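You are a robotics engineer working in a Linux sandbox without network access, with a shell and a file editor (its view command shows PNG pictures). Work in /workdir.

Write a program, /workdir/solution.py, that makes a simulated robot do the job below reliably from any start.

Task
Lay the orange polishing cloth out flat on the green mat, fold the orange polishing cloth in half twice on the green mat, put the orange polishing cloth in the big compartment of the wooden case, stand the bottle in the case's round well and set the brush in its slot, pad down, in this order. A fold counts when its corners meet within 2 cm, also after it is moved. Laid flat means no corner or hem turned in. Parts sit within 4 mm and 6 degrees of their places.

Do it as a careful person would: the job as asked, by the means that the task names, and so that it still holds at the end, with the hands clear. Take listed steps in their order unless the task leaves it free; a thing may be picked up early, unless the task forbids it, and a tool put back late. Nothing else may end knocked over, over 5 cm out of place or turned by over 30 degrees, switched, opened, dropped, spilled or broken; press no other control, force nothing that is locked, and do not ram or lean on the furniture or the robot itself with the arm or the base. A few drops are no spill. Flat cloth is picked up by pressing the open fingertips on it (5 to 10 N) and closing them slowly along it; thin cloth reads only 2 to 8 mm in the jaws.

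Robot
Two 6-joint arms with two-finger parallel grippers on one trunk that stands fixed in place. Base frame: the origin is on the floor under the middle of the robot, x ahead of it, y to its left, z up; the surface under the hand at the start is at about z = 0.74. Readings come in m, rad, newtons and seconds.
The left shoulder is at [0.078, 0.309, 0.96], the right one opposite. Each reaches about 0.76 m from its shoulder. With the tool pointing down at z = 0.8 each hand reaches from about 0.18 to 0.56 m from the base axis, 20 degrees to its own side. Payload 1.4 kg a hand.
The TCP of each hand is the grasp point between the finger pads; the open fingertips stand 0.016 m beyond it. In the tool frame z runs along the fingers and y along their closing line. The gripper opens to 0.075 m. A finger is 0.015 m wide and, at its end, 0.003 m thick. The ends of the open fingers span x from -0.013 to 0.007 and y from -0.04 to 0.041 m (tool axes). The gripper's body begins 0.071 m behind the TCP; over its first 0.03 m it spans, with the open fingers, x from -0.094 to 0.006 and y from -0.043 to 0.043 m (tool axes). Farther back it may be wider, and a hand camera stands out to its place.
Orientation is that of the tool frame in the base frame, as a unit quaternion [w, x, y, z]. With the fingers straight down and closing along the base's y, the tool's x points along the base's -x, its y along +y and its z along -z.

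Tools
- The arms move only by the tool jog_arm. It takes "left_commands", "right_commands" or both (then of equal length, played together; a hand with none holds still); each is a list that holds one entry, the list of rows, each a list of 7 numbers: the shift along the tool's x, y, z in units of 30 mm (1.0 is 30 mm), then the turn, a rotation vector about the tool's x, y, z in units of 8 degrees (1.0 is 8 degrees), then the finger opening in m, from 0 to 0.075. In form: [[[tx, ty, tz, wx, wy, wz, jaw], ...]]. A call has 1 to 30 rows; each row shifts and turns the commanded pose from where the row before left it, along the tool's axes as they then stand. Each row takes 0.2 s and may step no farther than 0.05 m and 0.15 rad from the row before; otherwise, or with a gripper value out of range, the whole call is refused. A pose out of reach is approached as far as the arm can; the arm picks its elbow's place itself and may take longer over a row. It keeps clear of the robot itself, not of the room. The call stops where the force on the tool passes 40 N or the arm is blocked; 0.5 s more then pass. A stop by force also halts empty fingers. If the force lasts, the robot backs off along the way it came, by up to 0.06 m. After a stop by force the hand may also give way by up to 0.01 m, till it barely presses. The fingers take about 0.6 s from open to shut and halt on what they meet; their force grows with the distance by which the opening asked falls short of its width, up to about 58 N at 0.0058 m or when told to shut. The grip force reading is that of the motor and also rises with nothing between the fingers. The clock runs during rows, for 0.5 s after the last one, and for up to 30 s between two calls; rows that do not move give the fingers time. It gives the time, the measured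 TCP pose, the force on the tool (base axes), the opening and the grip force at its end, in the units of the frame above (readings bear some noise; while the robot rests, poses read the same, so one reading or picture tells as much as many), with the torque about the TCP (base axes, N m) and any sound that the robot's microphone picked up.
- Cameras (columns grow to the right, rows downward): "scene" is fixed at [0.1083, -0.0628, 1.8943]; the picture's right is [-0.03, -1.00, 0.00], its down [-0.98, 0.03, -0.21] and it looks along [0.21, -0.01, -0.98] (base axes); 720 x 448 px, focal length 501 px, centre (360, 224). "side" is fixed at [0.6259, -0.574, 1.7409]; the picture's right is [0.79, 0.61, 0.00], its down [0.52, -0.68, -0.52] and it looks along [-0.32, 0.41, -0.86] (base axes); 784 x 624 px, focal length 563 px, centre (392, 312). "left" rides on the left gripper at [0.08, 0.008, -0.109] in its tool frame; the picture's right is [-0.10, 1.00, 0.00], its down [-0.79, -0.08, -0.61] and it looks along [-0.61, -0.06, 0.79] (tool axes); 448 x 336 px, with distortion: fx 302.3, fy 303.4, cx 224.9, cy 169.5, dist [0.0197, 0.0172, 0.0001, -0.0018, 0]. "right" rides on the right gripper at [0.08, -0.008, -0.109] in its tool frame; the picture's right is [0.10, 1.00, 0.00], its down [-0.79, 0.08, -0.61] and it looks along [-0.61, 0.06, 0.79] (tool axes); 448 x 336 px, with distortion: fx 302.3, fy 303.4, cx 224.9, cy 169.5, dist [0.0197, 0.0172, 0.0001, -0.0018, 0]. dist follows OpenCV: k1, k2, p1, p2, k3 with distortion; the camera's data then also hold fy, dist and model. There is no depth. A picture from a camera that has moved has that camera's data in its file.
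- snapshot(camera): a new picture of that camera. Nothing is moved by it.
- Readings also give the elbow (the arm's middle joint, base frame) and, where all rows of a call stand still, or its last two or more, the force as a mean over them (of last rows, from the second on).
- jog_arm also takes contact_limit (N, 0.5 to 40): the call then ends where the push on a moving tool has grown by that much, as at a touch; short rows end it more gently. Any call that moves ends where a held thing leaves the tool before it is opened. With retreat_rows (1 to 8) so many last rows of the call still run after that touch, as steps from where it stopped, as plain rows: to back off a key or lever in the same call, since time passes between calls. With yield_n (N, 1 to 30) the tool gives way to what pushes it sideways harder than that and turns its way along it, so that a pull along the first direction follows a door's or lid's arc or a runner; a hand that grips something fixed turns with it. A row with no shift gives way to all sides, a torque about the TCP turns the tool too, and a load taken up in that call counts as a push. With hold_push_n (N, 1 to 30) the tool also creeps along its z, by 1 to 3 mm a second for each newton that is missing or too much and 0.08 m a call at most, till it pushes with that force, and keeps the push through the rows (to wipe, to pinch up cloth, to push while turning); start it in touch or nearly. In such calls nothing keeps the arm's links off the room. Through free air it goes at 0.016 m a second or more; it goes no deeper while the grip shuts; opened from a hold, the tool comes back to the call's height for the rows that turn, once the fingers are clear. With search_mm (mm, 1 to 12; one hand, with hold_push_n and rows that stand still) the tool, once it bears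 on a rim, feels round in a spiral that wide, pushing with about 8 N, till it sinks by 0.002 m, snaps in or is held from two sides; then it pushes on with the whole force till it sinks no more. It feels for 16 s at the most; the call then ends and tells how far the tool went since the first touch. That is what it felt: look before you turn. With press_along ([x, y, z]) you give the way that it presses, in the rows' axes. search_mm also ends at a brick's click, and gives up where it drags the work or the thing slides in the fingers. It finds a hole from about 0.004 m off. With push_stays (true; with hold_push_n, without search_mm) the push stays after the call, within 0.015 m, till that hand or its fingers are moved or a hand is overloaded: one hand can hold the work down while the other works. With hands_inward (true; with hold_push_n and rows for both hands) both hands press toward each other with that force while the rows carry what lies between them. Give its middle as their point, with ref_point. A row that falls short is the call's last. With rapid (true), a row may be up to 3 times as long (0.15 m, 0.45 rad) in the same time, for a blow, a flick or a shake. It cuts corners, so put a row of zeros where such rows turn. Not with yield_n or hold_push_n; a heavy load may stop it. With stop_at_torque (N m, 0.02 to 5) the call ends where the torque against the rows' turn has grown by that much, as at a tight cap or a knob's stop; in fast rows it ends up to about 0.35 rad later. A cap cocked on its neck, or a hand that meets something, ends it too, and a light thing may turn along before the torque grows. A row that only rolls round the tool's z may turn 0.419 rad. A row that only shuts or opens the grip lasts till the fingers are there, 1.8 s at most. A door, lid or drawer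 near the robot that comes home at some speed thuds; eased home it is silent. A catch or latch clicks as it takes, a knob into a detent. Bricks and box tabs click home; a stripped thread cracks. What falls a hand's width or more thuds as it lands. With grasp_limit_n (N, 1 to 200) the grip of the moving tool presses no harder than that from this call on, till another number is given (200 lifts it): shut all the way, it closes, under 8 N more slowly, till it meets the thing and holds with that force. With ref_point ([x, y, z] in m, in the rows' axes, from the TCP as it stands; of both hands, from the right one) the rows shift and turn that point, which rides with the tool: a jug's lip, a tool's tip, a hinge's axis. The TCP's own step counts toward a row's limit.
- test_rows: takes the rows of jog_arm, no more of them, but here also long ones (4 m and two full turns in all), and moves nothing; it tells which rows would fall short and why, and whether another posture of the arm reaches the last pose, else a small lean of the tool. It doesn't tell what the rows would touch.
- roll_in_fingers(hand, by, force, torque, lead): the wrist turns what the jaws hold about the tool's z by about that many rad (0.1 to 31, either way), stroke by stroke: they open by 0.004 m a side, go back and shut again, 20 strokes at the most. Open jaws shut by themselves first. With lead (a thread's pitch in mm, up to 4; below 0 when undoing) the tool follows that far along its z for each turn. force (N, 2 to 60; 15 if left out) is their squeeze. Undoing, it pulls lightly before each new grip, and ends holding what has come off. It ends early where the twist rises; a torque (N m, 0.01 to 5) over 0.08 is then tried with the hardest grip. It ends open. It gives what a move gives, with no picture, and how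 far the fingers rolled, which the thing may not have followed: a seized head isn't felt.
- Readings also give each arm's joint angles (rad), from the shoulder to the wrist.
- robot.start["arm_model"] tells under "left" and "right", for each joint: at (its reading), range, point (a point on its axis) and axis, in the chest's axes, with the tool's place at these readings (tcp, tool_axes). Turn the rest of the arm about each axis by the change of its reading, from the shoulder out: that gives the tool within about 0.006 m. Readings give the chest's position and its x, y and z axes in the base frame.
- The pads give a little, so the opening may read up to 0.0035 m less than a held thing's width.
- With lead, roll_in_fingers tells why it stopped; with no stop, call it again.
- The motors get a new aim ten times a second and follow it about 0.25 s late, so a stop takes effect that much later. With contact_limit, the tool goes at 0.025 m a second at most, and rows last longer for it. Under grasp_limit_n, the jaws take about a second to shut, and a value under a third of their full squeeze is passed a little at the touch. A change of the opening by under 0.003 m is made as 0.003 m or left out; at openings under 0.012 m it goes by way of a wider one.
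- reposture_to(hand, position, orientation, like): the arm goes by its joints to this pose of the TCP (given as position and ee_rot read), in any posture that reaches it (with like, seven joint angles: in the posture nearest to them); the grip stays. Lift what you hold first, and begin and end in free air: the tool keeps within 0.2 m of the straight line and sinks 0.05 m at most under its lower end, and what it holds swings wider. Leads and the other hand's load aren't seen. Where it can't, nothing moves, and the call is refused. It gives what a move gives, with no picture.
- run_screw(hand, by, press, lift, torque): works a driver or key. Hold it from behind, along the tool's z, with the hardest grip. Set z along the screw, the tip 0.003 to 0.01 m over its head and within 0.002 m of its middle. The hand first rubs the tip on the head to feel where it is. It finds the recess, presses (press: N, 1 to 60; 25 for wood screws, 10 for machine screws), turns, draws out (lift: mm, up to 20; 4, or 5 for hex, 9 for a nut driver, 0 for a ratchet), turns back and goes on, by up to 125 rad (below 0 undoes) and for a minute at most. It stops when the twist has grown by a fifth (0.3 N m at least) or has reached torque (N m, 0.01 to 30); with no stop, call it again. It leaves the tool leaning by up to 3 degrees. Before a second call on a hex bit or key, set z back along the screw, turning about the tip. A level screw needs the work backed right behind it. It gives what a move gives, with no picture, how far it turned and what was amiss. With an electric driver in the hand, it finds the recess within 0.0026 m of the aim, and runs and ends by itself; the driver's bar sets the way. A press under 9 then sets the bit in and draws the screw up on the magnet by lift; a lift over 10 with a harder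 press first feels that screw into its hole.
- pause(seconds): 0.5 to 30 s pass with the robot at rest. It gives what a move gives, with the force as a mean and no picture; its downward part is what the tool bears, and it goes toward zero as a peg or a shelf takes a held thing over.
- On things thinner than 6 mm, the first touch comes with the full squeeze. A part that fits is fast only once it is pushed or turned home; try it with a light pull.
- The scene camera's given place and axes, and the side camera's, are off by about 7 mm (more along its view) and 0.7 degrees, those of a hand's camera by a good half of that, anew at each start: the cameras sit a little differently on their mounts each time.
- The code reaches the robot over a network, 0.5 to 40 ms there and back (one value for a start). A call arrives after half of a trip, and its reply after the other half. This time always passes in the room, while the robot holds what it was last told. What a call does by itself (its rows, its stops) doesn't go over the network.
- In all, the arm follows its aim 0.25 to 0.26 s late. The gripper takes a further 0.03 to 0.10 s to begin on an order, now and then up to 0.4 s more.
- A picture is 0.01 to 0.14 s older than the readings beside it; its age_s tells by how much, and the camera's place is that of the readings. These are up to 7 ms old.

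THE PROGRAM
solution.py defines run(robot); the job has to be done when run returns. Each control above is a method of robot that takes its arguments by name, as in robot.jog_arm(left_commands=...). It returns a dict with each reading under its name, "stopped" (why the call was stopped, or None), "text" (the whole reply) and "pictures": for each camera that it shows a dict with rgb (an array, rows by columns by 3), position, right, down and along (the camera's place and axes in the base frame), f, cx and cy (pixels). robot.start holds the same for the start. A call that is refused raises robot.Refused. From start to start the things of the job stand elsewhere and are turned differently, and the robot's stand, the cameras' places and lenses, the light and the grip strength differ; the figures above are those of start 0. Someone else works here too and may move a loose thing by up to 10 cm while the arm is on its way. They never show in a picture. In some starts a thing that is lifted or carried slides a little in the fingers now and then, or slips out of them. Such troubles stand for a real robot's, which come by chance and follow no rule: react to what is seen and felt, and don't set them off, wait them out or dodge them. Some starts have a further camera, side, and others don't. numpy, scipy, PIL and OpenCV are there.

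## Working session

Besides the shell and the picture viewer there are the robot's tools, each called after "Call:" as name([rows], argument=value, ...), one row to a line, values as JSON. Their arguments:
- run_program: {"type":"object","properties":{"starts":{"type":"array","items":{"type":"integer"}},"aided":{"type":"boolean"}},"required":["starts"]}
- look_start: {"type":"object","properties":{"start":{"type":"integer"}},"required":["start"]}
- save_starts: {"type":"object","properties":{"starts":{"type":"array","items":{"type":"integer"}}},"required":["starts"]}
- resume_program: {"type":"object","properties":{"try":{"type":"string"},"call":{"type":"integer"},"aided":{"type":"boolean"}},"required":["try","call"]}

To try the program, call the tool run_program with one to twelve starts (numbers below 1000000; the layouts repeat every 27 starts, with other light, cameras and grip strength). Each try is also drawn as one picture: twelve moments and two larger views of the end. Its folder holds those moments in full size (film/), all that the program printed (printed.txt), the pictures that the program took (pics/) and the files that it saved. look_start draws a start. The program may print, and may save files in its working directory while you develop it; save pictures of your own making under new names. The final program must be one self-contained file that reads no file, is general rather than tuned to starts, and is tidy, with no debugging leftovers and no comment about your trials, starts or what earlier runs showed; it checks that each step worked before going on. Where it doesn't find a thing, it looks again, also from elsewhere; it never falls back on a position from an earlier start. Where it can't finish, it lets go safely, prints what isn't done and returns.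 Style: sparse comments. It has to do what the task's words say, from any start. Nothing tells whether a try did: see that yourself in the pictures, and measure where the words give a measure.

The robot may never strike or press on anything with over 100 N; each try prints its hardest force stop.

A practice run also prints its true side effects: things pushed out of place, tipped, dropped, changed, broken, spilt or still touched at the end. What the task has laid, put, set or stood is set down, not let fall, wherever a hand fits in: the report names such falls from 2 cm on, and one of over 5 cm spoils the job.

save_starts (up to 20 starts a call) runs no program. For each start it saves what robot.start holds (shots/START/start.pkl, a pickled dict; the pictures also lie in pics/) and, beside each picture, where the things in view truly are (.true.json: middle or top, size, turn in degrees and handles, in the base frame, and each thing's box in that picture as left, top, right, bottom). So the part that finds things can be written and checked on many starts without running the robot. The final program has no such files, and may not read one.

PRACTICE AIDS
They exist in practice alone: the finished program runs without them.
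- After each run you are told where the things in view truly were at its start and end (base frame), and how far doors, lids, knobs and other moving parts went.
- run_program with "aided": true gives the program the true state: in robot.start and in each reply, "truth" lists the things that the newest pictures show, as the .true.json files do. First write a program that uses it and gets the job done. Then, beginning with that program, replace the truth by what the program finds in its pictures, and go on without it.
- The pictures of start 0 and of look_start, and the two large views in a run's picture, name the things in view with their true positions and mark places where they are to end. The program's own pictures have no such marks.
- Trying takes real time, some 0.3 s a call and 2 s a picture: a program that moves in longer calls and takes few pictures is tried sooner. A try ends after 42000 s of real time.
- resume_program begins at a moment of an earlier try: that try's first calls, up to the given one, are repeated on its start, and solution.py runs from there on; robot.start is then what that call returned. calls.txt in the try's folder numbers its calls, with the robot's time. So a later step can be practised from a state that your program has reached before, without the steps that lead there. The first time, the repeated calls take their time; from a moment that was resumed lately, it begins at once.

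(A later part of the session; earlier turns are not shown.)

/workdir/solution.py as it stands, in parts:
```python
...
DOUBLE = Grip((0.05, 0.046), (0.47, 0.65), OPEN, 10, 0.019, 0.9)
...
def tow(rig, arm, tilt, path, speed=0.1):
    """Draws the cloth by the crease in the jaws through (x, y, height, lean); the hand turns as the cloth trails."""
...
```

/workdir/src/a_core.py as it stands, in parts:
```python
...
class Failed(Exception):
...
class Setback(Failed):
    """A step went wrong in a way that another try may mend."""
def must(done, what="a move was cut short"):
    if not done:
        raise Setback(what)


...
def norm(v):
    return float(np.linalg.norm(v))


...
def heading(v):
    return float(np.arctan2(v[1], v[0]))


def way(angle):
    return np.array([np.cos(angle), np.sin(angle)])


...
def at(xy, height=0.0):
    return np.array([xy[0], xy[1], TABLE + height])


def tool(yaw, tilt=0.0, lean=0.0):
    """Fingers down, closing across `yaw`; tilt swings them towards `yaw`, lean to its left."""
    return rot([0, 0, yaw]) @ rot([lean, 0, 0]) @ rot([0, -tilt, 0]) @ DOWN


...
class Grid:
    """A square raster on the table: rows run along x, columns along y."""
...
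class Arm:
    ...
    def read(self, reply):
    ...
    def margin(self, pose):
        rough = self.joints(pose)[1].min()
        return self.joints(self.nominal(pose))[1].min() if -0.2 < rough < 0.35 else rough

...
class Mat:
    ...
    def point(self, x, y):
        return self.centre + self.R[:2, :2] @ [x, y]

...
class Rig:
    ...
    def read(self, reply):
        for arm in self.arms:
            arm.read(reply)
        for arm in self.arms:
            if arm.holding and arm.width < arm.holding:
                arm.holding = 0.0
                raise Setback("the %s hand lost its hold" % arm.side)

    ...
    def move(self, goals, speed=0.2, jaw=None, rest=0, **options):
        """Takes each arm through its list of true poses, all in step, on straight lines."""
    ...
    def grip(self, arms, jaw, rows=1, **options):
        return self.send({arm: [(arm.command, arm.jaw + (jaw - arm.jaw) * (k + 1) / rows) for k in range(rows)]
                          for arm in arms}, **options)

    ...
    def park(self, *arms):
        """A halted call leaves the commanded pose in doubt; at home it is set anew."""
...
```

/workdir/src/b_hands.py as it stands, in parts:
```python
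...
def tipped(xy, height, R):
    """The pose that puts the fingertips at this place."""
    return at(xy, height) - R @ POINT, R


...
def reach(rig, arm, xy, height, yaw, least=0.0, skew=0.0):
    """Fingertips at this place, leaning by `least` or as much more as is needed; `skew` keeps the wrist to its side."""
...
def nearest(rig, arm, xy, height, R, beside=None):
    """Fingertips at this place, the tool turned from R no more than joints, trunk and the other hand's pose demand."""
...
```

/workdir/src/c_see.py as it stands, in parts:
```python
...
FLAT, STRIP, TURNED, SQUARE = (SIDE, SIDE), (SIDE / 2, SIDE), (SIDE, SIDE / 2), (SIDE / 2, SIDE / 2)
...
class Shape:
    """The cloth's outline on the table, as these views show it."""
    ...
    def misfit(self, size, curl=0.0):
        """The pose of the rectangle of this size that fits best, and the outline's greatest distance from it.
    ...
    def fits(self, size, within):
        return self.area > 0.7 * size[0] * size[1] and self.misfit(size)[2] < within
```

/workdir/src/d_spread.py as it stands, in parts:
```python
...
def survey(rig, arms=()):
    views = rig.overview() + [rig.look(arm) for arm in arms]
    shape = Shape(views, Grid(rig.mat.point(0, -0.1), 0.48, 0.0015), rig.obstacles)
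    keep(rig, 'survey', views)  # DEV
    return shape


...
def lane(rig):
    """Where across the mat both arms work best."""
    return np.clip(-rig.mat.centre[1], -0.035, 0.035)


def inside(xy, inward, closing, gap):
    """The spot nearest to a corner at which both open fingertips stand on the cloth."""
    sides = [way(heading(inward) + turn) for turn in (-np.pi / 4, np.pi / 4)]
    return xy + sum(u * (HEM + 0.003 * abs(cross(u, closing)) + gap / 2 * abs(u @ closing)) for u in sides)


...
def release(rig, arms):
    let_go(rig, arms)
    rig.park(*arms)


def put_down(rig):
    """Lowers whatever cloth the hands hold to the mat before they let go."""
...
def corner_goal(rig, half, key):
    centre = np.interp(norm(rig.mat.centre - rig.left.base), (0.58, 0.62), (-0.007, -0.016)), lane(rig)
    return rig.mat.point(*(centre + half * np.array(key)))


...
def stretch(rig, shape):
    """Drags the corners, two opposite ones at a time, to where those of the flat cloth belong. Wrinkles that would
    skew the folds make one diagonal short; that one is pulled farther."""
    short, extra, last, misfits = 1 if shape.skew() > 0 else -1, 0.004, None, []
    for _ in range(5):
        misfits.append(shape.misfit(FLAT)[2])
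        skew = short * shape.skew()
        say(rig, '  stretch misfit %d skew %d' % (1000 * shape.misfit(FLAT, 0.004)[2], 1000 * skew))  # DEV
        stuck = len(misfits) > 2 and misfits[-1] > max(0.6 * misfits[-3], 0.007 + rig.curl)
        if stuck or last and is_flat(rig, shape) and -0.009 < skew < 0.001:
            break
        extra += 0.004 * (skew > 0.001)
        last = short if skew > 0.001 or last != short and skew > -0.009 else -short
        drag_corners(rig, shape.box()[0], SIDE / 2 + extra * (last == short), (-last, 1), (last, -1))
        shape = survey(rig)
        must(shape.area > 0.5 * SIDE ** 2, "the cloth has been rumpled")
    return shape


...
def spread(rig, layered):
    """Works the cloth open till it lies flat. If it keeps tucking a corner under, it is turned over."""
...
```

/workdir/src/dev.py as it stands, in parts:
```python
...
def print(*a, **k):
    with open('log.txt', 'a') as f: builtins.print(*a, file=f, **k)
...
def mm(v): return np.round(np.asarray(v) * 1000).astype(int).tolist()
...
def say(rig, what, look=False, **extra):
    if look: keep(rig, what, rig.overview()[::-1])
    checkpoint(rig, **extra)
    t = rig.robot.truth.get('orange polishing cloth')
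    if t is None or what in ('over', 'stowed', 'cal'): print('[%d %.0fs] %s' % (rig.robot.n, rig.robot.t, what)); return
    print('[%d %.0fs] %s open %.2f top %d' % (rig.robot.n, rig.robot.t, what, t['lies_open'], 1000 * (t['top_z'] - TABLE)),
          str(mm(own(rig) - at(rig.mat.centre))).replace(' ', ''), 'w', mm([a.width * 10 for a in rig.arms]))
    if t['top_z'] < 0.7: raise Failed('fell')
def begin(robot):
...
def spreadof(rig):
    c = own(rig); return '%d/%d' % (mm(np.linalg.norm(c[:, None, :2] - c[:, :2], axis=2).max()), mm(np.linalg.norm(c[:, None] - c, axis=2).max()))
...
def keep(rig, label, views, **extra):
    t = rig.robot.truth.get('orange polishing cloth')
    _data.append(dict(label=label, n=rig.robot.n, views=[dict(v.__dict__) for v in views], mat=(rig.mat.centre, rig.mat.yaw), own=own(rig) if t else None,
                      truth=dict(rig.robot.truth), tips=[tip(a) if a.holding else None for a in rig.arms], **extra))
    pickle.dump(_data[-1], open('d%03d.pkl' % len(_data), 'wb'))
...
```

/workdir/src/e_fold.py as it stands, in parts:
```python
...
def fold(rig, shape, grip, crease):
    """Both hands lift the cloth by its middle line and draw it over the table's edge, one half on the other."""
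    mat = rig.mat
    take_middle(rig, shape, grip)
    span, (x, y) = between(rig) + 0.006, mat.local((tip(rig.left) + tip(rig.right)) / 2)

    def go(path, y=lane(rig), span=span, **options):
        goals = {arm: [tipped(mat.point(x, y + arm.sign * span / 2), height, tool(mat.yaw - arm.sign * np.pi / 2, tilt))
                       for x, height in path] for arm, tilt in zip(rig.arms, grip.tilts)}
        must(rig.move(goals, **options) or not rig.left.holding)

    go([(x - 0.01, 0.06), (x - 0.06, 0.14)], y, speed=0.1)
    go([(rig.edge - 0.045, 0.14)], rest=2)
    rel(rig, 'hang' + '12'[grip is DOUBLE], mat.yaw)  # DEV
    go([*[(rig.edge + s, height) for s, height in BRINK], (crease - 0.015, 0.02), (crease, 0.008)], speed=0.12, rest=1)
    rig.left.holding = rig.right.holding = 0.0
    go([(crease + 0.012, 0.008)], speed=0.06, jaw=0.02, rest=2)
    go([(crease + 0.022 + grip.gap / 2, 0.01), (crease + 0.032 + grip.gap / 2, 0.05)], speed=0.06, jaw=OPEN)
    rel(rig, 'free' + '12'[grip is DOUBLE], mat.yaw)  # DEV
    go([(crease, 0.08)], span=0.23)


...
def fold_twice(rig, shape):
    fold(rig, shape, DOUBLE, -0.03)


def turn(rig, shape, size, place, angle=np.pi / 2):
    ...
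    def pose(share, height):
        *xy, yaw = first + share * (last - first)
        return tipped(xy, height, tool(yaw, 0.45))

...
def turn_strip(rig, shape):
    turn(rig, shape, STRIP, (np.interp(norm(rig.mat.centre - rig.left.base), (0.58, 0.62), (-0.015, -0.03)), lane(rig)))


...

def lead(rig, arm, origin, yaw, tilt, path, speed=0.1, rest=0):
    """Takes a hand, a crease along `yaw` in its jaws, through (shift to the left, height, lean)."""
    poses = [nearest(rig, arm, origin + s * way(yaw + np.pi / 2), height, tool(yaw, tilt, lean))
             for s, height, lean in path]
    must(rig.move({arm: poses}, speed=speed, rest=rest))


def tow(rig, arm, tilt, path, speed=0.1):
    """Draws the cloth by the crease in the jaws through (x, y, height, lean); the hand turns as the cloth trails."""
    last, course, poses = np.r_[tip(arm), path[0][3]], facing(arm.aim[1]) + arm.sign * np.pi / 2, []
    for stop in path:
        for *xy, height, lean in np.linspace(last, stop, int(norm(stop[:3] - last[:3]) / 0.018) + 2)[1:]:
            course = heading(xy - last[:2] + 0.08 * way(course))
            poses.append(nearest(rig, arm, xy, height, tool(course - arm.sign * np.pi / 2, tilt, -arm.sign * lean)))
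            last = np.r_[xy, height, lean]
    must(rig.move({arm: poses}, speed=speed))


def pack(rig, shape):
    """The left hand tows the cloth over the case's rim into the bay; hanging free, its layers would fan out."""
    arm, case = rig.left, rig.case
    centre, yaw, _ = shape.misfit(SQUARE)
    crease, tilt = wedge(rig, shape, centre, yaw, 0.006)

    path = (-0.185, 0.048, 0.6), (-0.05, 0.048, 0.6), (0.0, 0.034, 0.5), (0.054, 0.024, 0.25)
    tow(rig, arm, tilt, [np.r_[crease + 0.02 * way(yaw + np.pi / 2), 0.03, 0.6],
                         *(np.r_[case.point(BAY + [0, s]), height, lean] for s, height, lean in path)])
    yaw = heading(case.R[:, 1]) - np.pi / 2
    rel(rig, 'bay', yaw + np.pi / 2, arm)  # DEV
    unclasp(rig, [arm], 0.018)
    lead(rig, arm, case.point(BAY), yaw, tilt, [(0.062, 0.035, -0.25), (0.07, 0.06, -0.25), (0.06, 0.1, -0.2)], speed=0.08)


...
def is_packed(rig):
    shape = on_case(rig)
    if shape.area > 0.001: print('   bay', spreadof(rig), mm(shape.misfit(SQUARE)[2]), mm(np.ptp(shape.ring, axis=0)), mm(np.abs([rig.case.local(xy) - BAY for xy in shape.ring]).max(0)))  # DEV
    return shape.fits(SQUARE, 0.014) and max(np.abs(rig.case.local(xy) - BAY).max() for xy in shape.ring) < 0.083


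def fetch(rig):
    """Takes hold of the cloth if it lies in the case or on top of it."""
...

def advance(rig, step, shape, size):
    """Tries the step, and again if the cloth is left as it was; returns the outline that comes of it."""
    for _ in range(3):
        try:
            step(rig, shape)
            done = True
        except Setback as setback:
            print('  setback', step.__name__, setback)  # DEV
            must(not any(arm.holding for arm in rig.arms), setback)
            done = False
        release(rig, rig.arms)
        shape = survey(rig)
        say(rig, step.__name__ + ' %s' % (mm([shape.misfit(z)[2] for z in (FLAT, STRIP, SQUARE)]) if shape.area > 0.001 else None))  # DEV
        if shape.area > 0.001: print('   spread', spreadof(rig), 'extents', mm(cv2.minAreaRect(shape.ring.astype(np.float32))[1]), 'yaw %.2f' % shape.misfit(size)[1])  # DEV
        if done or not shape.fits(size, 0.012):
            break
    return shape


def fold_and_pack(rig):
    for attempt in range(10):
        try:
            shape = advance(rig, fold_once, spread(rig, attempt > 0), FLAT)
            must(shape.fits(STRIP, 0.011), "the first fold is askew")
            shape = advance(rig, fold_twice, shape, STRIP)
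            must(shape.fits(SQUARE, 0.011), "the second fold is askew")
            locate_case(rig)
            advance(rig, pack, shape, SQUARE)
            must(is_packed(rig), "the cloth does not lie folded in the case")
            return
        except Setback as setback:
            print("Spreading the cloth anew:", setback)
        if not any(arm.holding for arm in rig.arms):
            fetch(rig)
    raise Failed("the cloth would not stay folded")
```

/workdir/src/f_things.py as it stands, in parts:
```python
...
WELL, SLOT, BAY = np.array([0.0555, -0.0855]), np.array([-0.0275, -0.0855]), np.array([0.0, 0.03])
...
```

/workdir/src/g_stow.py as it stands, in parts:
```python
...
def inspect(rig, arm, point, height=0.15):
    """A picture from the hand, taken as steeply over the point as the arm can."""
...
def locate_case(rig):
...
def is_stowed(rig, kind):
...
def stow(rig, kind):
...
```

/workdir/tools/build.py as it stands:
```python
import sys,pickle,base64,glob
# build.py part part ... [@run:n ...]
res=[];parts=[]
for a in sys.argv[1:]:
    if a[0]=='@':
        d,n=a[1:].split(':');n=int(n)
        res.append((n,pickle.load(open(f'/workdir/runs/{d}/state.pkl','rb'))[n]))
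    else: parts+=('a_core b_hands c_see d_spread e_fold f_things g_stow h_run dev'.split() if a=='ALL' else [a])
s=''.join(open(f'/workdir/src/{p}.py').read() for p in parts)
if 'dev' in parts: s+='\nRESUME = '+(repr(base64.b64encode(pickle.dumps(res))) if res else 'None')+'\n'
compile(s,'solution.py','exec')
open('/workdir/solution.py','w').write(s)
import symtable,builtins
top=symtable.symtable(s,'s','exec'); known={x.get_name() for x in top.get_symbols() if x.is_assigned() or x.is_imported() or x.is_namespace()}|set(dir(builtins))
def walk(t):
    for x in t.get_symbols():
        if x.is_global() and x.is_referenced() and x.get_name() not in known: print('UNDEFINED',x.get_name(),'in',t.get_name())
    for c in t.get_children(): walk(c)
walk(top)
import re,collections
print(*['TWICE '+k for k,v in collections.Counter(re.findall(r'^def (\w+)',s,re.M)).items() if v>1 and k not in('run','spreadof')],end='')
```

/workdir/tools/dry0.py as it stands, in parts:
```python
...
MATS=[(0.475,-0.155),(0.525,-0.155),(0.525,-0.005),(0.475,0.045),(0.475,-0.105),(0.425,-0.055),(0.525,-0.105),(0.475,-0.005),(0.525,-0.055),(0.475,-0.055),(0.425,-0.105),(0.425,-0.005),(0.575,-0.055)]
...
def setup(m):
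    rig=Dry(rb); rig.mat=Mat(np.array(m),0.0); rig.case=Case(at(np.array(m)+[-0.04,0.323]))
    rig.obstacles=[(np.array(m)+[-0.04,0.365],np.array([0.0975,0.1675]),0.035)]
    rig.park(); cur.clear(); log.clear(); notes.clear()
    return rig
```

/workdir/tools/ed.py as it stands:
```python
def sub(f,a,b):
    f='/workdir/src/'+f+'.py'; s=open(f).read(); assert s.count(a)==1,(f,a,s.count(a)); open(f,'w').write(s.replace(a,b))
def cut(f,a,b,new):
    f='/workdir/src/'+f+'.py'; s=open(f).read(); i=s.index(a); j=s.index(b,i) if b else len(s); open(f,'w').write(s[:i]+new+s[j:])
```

```bash
cd /workdir && cat tools/dry9.py; sed -n '/^class Rig/,$p' src/a_core.py
```

```text
exec(open('/workdir/tools/dry0.py').read())
def rel(rig,name,*a): say(rig,name)
def take_middle(rig,shape,g):
    rig.swing({a:tipped(rig.mat.point(-0.02,lane(rig)+a.sign*o),0.03,tool(-a.sign*np.pi/2,t)) for a,o,t in zip(rig.arms,g.outs,g.tilts)}); cur.clear()
for m in MATS:
    rig=setup(m); rig.edge=-0.185
    turn_strip(rig,Sh(rig.mat.point(-0.06,lane(rig)),0,STRIP)); rig.park(); cur.clear()
    fold_twice(rig,None); rig.park(); say(rig,'park')
    turn_square(rig,Sh(rig.mat.point(-0.06,lane(rig)),0,SQUARE))
    builtins.print(m,' '.join('%s %.2f/%d%s'%(w.strip()[:2],min(a,b),1000*c,'' if d else '!') for w,a,b,c,d in log),*notes)
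class Rig:
    """Both arms and all cameras, in the frame that the mat defines."""

    def __init__(self, robot):
        self.robot = robot
        self.left, self.right = self.arms = [Arm(side, robot.start) for side in ("left", "right")]
        self.fixed = {name: None for name in ("scene", "side") if name in robot.start["pictures"]}
        self.mat = self.edge = self.case = None
        self.wood = {}
        self.obstacles = []
        self.curl = 0.003

    def other(self, arm):
        return self.left if arm is self.right else self.right

    def read(self, reply):
        for arm in self.arms:
            arm.read(reply)
        for arm in self.arms:
            if arm.holding and arm.width < arm.holding:
                arm.holding = 0.0
                raise Setback("the %s hand lost its hold" % arm.side)

    def jog(self, steps, **options):
        """Plays the first steps in one call; returns how many are behind it, and why it ended early if it did."""
        rows, done, after = {arm: [] for arm in steps[0]}, 0, []
        while done < len(steps) and len(after) < 30:
            parts = 1
            for arm, ((p, R), _) in steps[done].items():
                p0, R0 = arm.command
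                length = max(norm(p - p0) / 0.048, norm(rotvec(R0.T @ R)) / 0.145)
                parts = max(parts, np.ceil(length / (3 if options.get("rapid") else 1)))
            for arm, (pose, arm.jaw) in steps[done].items():
                (p0, R0), (p, R) = arm.command, blend(arm.command, pose, 1 / parts)
                row = np.r_[R0.T @ (p - p0) / 0.03, np.degrees(rotvec(R0.T @ R)) / 8]
                rows[arm].append([*np.where(np.abs(row) < 1e-6, 0, row).tolist(), float(arm.jaw)])
                arm.command = p, R
            done += parts == 1
            after.append((done, {arm: arm.command for arm in rows}))
        reply = self.robot.jog_arm(**{arm.side + "_commands": [rows[arm]] for arm in rows}, **options)
        halt = reply["stopped"] or "".join(re.findall(r".*out of reach.*", reply["text"]))
        if halt:
            row = re.search(r"row (\d+)", halt)
            done, poses = after[min(int(row.group(1)), len(after)) - 1 if row else -1]
            for arm in rows:
                arm.read(reply)
                arm.command = arm.reading if reply["stopped"] or arm.side + " hand" in halt else poses[arm]
                arm.astray = True
        self.read(reply)
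        return done, halt

    def send(self, plan, **options):
        """Plays lists of (nominal pose, jaw); returns whether all of it was carried out, or very nearly."""
        steps = [{arm: own[min(i, len(own) - 1)] for arm, own in plan.items()}
                 for i in range(max(len(own) for own in plan.values()))]
        halts = 0
        while steps:
            done, halt = self.jog(steps, **options)
            if halt:
                halts += 1
                short = [float(metres) for metres in re.findall(r"short by ([\d.]+) m", halt)]
                if halts > 6 or "left the tool" not in halt and max(short, default=1) > 0.02:
                    return False
                done = done if short else max(done - 1, 0)
            steps = steps[done:]
        return True

    def move(self, goals, speed=0.2, jaw=None, rest=0, **options):
        """Takes each arm through its list of true poses, all in step, on straight lines."""
        goals = {arm: [poses] if isinstance(poses, tuple) else poses for arm, poses in goals.items()}
        plan = {arm: [] for arm in goals}
        last = {arm: arm.aim for arm in goals}
        for i in range(max(len(poses) for poses in goals.values())):
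            ends = {arm: poses[min(i, len(poses) - 1)] for arm, poses in goals.items()}
            count = max(max(norm(ends[a][0] - last[a][0]) / (0.2 * min(speed, 0.21)),
                            norm(rotvec(last[a][1].T @ ends[a][1])) / min(0.125, speed)) for a in goals)
            count = max(1, int(np.ceil(count)))
            for arm in goals:
                width = arm.jaw if jaw is None else jaw
                plan[arm] += [(arm.nominal(blend(last[arm], ends[arm], (k + 1) / count)), width)
                              for k in range(count)]
            last = ends
        for steps in plan.values():
            steps += steps[-1:] * rest
        return self.send(plan, **options)

    def swing(self, goals, jaw=None, rest=1):
        """Like move, but through free air by the joints, so that no pose on the way is out of reach."""
        spans = {arm: (arm.joints(arm.command)[0], arm.joints(arm.nominal(pose))[0]) for arm, pose in goals.items()}
        count = 1
        for arm, (q0, q1) in spans.items():
            poses = [arm.chain(q0 + (q1 - q0) * t)[0] for t in np.linspace(0, 1, 9)]
            for (p0, R0), (p1, R1) in zip(poses, poses[1:]):
                count = max(count, int(np.ceil(8 * max(norm(p1 - p0) / 0.045, norm(rotvec(R0.T @ R1)) / 0.14))))
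        plan = {}
        for arm, (q0, q1) in spans.items():
            q1 = np.clip(q1, LOW + 0.02, HIGH - 0.02)
            plan[arm] = [(arm.chain(q0 + (q1 - q0) * min(k + 1, count) / count)[0], arm.jaw if jaw is None else jaw)
                         for k in range(count + rest)]
        return self.send(plan)

    def grip(self, arms, jaw, rows=1, **options):
        return self.send({arm: [(arm.command, arm.jaw + (jaw - arm.jaw) * (k + 1) / rows) for k in range(rows)]
                          for arm in arms}, **options)

    def look(self, camera):
        name = camera.side if isinstance(camera, Arm) else camera
        view = View(self.robot.snapshot(camera=name)["pictures"][name])
        view.wood = self.wood.get(name)
        if isinstance(camera, Arm):
            camera.place(view)
            view.hidden[262:, 70:] = 1
            for side, part in product((1, -1), FINGER):
                view.hide(view.tool[0] + ((part + [0, camera.width / 2, 0]) * [1, side, 1]) @ view.tool[1].T)
        elif self.fixed[name] is not None:
            view.pos, view.R = self.fixed[name]
        return view

    def overview(self):
        return [self.look(name) for name in self.fixed]

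    def home(self, arm, aside=0.52):
        return np.r_[arm.base + 0.242 * way(aside * arm.sign), 0.98], tool((aside - 0.07) * arm.sign, 0.1)

    def park(self, *arms):
        """A halted call leaves the commanded pose in doubt; at home it is set anew."""
        arms = arms or self.arms
        if self.swing({arm: self.home(arm) for arm in arms}):
            for arm in (arm for arm in arms if arm.astray):
                x, y, z, w = Rotation.from_matrix(arm.command[1]).as_quat()
                with suppress(self.robot.Refused):
                    self.read(self.robot.reposture_to(hand=arm.side, position=arm.command[0].tolist(),
                                                      orientation=[w, x, y, z], like=np.insert(arm.q, 2, 0).tolist()))
                    arm.astray = False

    def survey_poses(self, arm, count):
        """Well spread poses from which the hand camera sees the edges of the mat."""
        options = []
        for yaw, tilt, lean, far in product(np.linspace(-1.2, 1.2, 9), np.linspace(-0.4, 0.5, 6),
                                            (-0.35, 0, 0.35), (0.33, 0.40, 0.47)):
            R = tool(arm.bearing(self.mat.centre) + yaw, tilt, lean)
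            sight = R @ unit([-0.4, 0, 0.9])
            p = at(self.mat.centre) - far * sight - R @ arm.lens
            q, slack = arm.joints((p, R))
            if slack.min() > 0.1 and sight[2] < -0.6 and p[2] > 0.9 and p[0] > 0.24 and p[1] * arm.sign > -0.14:
                options.append((q * [2, 1.5, 1.5, 1, 1.5, 0.7], (p, R)))
        chosen = [min(options, key=lambda o: o[0][5])]
        while len(chosen) < count:
            chosen.append(max(options, key=lambda o: min(norm(o[0] - c[0]) for c in chosen)))
        poses = [pose for _, pose in sorted(chosen, key=lambda o: o[0][5])]
        yaw = -arm.sign * arm.bearing(self.mat.centre)
        first, last = (arm.chain([yaw + 0.35 * s, 0.93, 0.63, 1.44, np.pi / 2 + 0.3 * s, 1.25 * s])[0] for s in (-1, 1))
        return [first, *poses, last]

    def calibrate(self):
        self.park()
        for aside in (0.75, 1.0, None):
            views = self.overview()
            self.mat = find_mat(views)
            if self.mat:
                break
            must(aside, "the mat is not to be seen")
            self.swing({arm: self.home(arm, aside) for arm in self.arms})
        for name, view in zip(self.fixed, views):
            self.mat.align(view)
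            self.fixed[name] = view.pos, view.R
            self.wood[name] = self.mat.table_colour([view])
        self.edge = self.mat.table_edge(views)
        for arm in self.arms:
            views = []
            for count in (8, 13):
                for pose in self.survey_poses(arm, count):
                    self.swing({arm: pose})
                    views.append(self.look(arm))
                if arm.calibrate(views, self.mat):
                    break
            else:
                raise Failed("the %s hand's camera does not agree with the mat" % arm.side)
            self.wood[arm.side] = self.mat.table_colour(views)
            self.park(arm)
```

```bash
cd /workdir && python3 - <<'EOF'
exec(open('tools/ed.py').read())
cut('e_fold', 'def lead(', 'def tow(', '')
sub('e_fold', '''    lead(rig, arm, case.point(BAY), yaw, tilt, [(0.062, 0.035, -0.25), (0.07, 0.06, -0.25), (0.06, 0.1, -0.2)], speed=0.08)
''', '''    rig.move({arm: [nearest(rig, arm, case.point(BAY + [0, s]), height, tool(yaw, tilt, -0.25))
                    for s, height in ((0.062, 0.035), (0.07, 0.06), (0.06, 0.1))]}, speed=0.08)
''')
cut('e_fold', 'def advance(', None, '''def advance(rig, step, shape, size, within):
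    """Tries the step as long as the cloth's outline is of this size; returns the outline that comes of it."""
    for _ in range(4):
        must(shape.fits(size, within), "the cloth lies askew")
        done = False
        try:
            step(rig, shape)
            done = True
        except Setback as setback:
            print('  setback', step.__name__, setback)  # DEV
            must(not any(arm.holding for arm in rig.arms), setback)
        release(rig, rig.arms)
        shape = survey(rig)
        say(rig, step.__name__ + ' %s' % (mm([shape.misfit(z)[2] for z in (FLAT, STRIP, TURNED, SQUARE)]) if shape.area > 0.001 else None))  # DEV
        if done:
            return shape
    raise Setback("the hands did not get hold of the cloth")


def is_square(rig, shape):
    view = inspect(rig, rig.right, at(shape.centre), 0.2)
    rig.park()
    keep(rig, 'sq', [view])  # DEV
    shape = Shape([view], Grid(shape.centre, 0.14, 0.001), rig.obstacles, 0.005)
    if shape.area > 0.001: print('   square', spreadof(rig), mm(shape.misfit(SQUARE)[2]), mm(cv2.minAreaRect(shape.ring.astype(np.float32))[1]))  # DEV
    return shape.fits(SQUARE, 0.016)


def fold_and_pack(rig, shape):
    shape = advance(rig, fold_once, shape, FLAT, 0.012)
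    shape = advance(rig, turn_strip, shape, STRIP, 0.014)
    shape = advance(rig, fold_twice, shape, TURNED, 0.016)
    shape = advance(rig, turn_square, shape, SQUARE, 0.03)
    must(shape.area > 0.001 and is_square(rig, shape), "the corners do not meet")
    locate_case(rig)
    advance(rig, pack, shape, SQUARE, 0.03)
    must(is_packed(rig), "the cloth does not lie folded in the case")


def put_cloth_away(rig):
    for attempt in range(12):
        try:
            return fold_and_pack(rig, spread(rig, attempt > 0))
        except Setback as setback:
            print("Spreading the cloth anew:", setback)
        if not any(arm.holding for arm in rig.arms):
            fetch(rig)
    raise Failed("the cloth would not stay folded")
''')
sub('h_run', 'fold_and_pack(rig)', 'put_cloth_away(rig)')
sub('d_spread', '-1, 0.004, None, []', '-1, 0.0025, None, []')
EOF
cat > src/exp92.py <<'EOF'
def main(robot):
    global LIMIT
    LIMIT = 850
    rig = begin(robot); locate_case(rig)
    try:
      for attempt in range(20):
        try:
            shape = spread(rig, attempt > 0); say(rig, 'flat')
            LIMIT += 200
            try:
                fold_and_pack(rig, shape); say(rig, 'PACKED True %s' % spreadof(rig))
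            finally: LIMIT -= 200
        except Setback as s: print('  again', s)
        if rig.robot.t > LIMIT - 130: break
        if not any(arm.holding for arm in rig.arms): fetch(rig)
    except Failed as f: print('FAILED', f)
    LIMIT = rig.robot.t + 260
    put_down(rig)
    stow(rig, Bottle); stow(rig, Brush)
    print('END', is_stowed(rig, Bottle)); rig.park()
EOF
python3 tools/build.py $(cat tools/ALL) exp92 && python3 tools/dry9.py 2>&1 | tail -14; cat tools/f4.py
```

```text
(0.475, -0.155) tu 0.39/428 ha 0.29/27 fr -0.09/30 pa 0.13/73 tu 0.39/428
(0.525, -0.155) tu 0.38/439 ha 0.08/63 fr -0.34/86 pa -0.05/122 tu 0.38/439
(0.525, -0.005) tu 0.14/324 ha 0.41/27 fr -0.02/30 pa 0.17/73 tu 0.35/324
(0.475, 0.045) tu 0.35/305 ha 0.72/27 fr 0.36/30 pa 0.31/73 tu 0.35/305
(0.475, -0.105) tu 0.37/381 ha 0.50/27 fr 0.11/30 pa 0.31/73 tu 0.37/381
(0.425, -0.055) tu 0.36/318 ha 0.55/27 fr 0.38/30! pa 0.31/73 tu 0.36/318
(0.525, -0.105) tu 0.36/391 ha 0.18/27 fr -0.25/30 pa -0.03/73 tu 0.36/391
(0.475, -0.005) tu 0.35/314 ha 0.72/27 fr 0.34/30 pa 0.31/73 tu 0.35/314
(0.525, -0.055) tu 0.22/343 ha 0.35/27 fr -0.08/30 pa 0.12/73 tu 0.35/343
(0.475, -0.055) tu 0.36/334 ha 0.67/27 fr 0.28/30 pa 0.31/73 tu 0.36/334
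(0.425, -0.105) tu 0.38/366 ha 0.48/27 fr 0.28/30! pa 0.31/73 tu 0.38/366
(0.425, -0.005) tu 0.36/299 ha 0.59/27 fr 0.43/30! pa 0.31/73 tu 0.36/299
(0.575, -0.055) tu -0.04/357 ha 0.06/41 fr -0.45/53 pa -0.24/88 tu 0.07/357
import sys,re,glob
for d in sorted(glob.glob('/workdir/runs/'+sys.argv[1])):
    o=[]; sk=[]
    for l in open(d+'/log.txt'):
        l=l.strip()
        if 'free area' in l: sk=[]
        if 'stretch misfit' in l: sk.append(l.split('skew ')[1].split()[0])
        for pat,f in ((r'\[(\d+) (\d+)s\] flat','\n  flat@{0},{1}s sk'+','.join(sk)),(r'.*free1 +\S+ \[\[(-?\d+),(-?\d+),-?\d+\],\[(-?\d+),(-?\d+),-?\d+\],\[(-?\d+),(-?\d+)',None),(r'VAR (\d) 0.0(\d+) (\S+)','V{0}/{1}/{2}'),
            (r'.*shut2 (g\d+) \S+ tilt \S+ \S+ (\S+ \S+) w (\d+)','{0} {1} w{2}'),(r'.*free2 +(\S+) (\S+)','SQ {0} {1}'),(r'.*wedged \S+ (w\d+) +(\d+)','{0}:{1}'),(r'bay (\S+) (\d+) (\[.*?\]) (.*)','BAY {0} m{1}'),
            (r'setback (\S+) (.{,22})','!{0} {1}'),(r'EXC \S+ (.{,50})','EXC {0}'),(r'! stopped (\d+) row \d+ (.{,50})','STOP{0} {1}'),(r'again (.{,20})','AGAIN({0})')):
            m=re.match(pat,l)
            if m and f is None: g=list(map(int,m.groups())); o.append('off(%d,%d)(%d,%d)'%(g[0],g[1],g[2]-g[4],g[3]-g[5]))
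            elif m and 'dev limit' not in l and 'left the tool' not in l: o.append(f.format(*m.groups()).replace(', ',','))
    print(d.split('/')[-1],*o)
```

```bash
cd /workdir && python3 - <<'EOF'
exec(open('tools/ed.py').read())
cut('e_fold', '    def go(path, y=lane', '    go([(x - 0.01', '''    def pose(arm, xy, height):
        R = tool(mat.yaw - arm.sign * np.pi / 2, grip.tilts[arm is rig.right])
        return tipped(xy, height, R) if arm.margin(tipped(xy, height, R)) > 0.06 else nearest(rig, arm, xy, height, R)

    def go(path, y=lane(rig), span=span, **options):
        goals = {arm: [pose(arm, mat.point(x, y + arm.sign * span / 2), height) for x, height in path] for arm in rig.arms}
        must(rig.move(goals, **options) or not rig.left.holding)

''')
sub('e_fold', '''    fold(rig, shape, DOUBLE, -0.03)''', '''    fold(rig, shape, DOUBLE, -0.03 - 0.015 * remote(rig))''')
sub('e_fold', '''(np.interp(norm(rig.mat.centre - rig.left.base), (0.58, 0.62), (-0.015, -0.03)), lane(rig))''', '''(-0.015 - 0.02 * remote(rig), lane(rig))''')
sub('d_spread', '''    centre = np.interp(norm(rig.mat.centre - rig.left.base), (0.58, 0.62), (-0.007, -0.016)), lane(rig)
''', '''    centre = -0.007 - 0.009 * remote(rig), lane(rig)
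''')
sub('d_spread', '''def inside(''', '''def remote(rig):
    """From 0 to 1: how much the mat strains the left arm's reach."""
    return np.interp(norm(rig.mat.centre - rig.left.base), (0.58, 0.62), (0, 1))


def inside(''')
s=open('tools/f4.py').read()
s=s.replace("(r'setback (\\S+)", "(r'square (\\S+) (\\d+) (.*)','MAT {0} m{1} {2}'),(r'setback (\\S+)")
open('tools/f4.py','w').write(s)
EOF
python3 tools/build.py $(cat tools/ALL) exp92 && python3 tools/dry9.py 2>&1 | tail -14; python3 - <<'EOF'
exec(open('/workdir/tools/dry0.py').read())
for m in MATS:
    rig=setup(m); o=[]
    for yaw in (-0.17,-0.08,0,0.1):
        c=rig.mat.point(-0.015-0.02*remote(rig),lane(rig)); across=way(yaw+np.pi/2)
        o.append(min(a.margin(tipped(c+a.sign*out*across,0,tool(heading(-a.sign*across),t))) for a,out,t in zip(rig.arms,DOUBLE.outs,DOUBLE.tilts)))
    builtins.print(m,'%.2f'%remote(rig),np.round(o,2))
EOF
grep -h turned runs/20[1-4]_*/log.txt | awk '$3+0>200' | cut -c1-90
```

```text
(0.475, -0.155) tu 0.39/428 ha 0.29/27 fr 0.10/30 pa 0.29/76 tu 0.39/428
(0.525, -0.155) tu 0.38/439 ha 0.08/63 fr 0.12/86 pa 0.22/127 tu 0.38/439
(0.525, -0.005) tu 0.14/324 ha 0.41/27 fr 0.09/30 pa 0.26/75 tu 0.35/324
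(0.475, 0.045) tu 0.35/305 ha 0.72/27 fr 0.36/30 pa 0.31/73 tu 0.35/305
(0.475, -0.105) tu 0.37/381 ha 0.50/27 fr 0.11/30 pa 0.31/73 tu 0.37/381
(0.425, -0.055) tu 0.36/318 ha 0.55/27 fr 0.38/30! pa 0.31/73 tu 0.36/318
(0.525, -0.105) tu 0.36/391 ha 0.18/27 fr 0.12/30 pa 0.24/78 tu 0.36/391
(0.475, -0.005) tu 0.35/314 ha 0.72/27 fr 0.34/30 pa 0.31/73 tu 0.35/314
(0.525, -0.055) tu 0.22/343 ha 0.35/27 fr 0.12/30 pa 0.25/76 tu 0.35/343
(0.475, -0.055) tu 0.36/334 ha 0.67/27 fr 0.28/30 pa 0.31/73 tu 0.36/334
(0.425, -0.105) tu 0.38/366 ha 0.48/27 fr 0.28/30! pa 0.31/73 tu 0.38/366
(0.425, -0.005) tu 0.36/299 ha 0.59/27 fr 0.43/30! pa 0.31/73 tu 0.36/299
(0.575, -0.055) tu -0.01/357 ha 0.06/41 fr 0.12/53 pa 0.16/97 tu 0.07/357
(0.475, -0.155) 0.90 [0.24 0.31 0.38 0.44]
(0.525, -0.155) 1.00 [-0.07  0.01  0.08  0.15]
(0.525, -0.005) 0.00 [0.22 0.31 0.38 0.39]
(0.475, 0.045) 0.00 [0.6  0.67 0.73 0.7 ]
(0.475, -0.105) 0.00 [0.34 0.42 0.48 0.55]
(0.425, -0.055) 0.00 [0.82 0.88 0.94 0.89]
(0.525, -0.105) 0.92 [0.13 0.21 0.27 0.36]
(0.475, -0.005) 0.00 [0.57 0.65 0.71 0.73]
(0.525, -0.055) 0.13 [0.19 0.27 0.34 0.42]
(0.475, -0.055) 0.00 [0.51 0.59 0.65 0.72]
(0.425, -0.105) 0.00 [0.65 0.71 0.77 0.74]
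(0.425, -0.005) 0.00 [0.88 0.94 0.97 0.94]
(0.575, -0.055) 1.00 [-0.05  0.03  0.11  0.19]
  [157] turned 256/256 [[-6,0,10],[237,-38,0],[247,-37,0]] b [-150, -34, 1]
  [157] turned 255/255 [[-6,-1,10],[240,-4,0],[249,-2,0]] b [-139, -51, 1]
  [423] turned 256/256 [[2,-8,5],[255,-15,1],[256,-15,0]] b [-148, -11, 1]
  [483] turned 253/253 [[1,-5,0],[243,-54,1],[247,-55,0]] b [-152, 3, 1]
  [159] turned 262/262 [[-8,-2,0],[239,-28,1],[254,-8,0]] b [-139, -44, 1]
  [339] turned 253/253 [[6,0,6],[253,-3,3],[243,-8,4]] b [-141, -57, 1]
  [231] turned 253/253 [[6,-13,10],[248,-38,1],[250,-39,0]] b [-167, 3, 1]
  [529] turned 250/250 [[2,-3,0],[250,-4,7],[248,-1,4]] b [-158, -19, 6]
```

```bash
cd /workdir && python3 - <<'EOF'
exec(open('tools/ed.py').read())
sub('e_fold', 'tool(yaw, 0.45))', 'tool(yaw - 0.35, 0.45))')
sub('e_fold', '(-0.015 - 0.02 * remote(rig), lane(rig)))', '(-0.015 - 0.02 * remote(rig), lane(rig)), np.pi / 2 + 0.1)')
EOF
python3 tools/build.py $(cat tools/ALL) exp92 && python3 tools/dry9.py 2>&1 | tail -14 | cut -c1-32,70-
```

```text
(0.475, -0.155) tu 0.38/411 ha 0411
(0.525, -0.155) tu 0.37/421 ha 0/421
(0.525, -0.005) tu 0.25/306 ha 0306
(0.475, 0.045) tu 0.34/286 ha 0.86
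(0.475, -0.105) tu 0.36/364 ha 0364
(0.425, -0.055) tu 0.35/300 ha 0/300
(0.525, -0.105) tu 0.35/373 ha 0373
(0.475, -0.005) tu 0.34/296 ha 0296
(0.525, -0.055) tu 0.34/325 ha 0325
(0.475, -0.055) tu 0.34/315 ha 0315
(0.425, -0.105) tu 0.37/348 ha 0/348
(0.425, -0.005) tu 0.34/281 ha 0/281
(0.575, -0.055) tu 0.12/340 ha 0340
```

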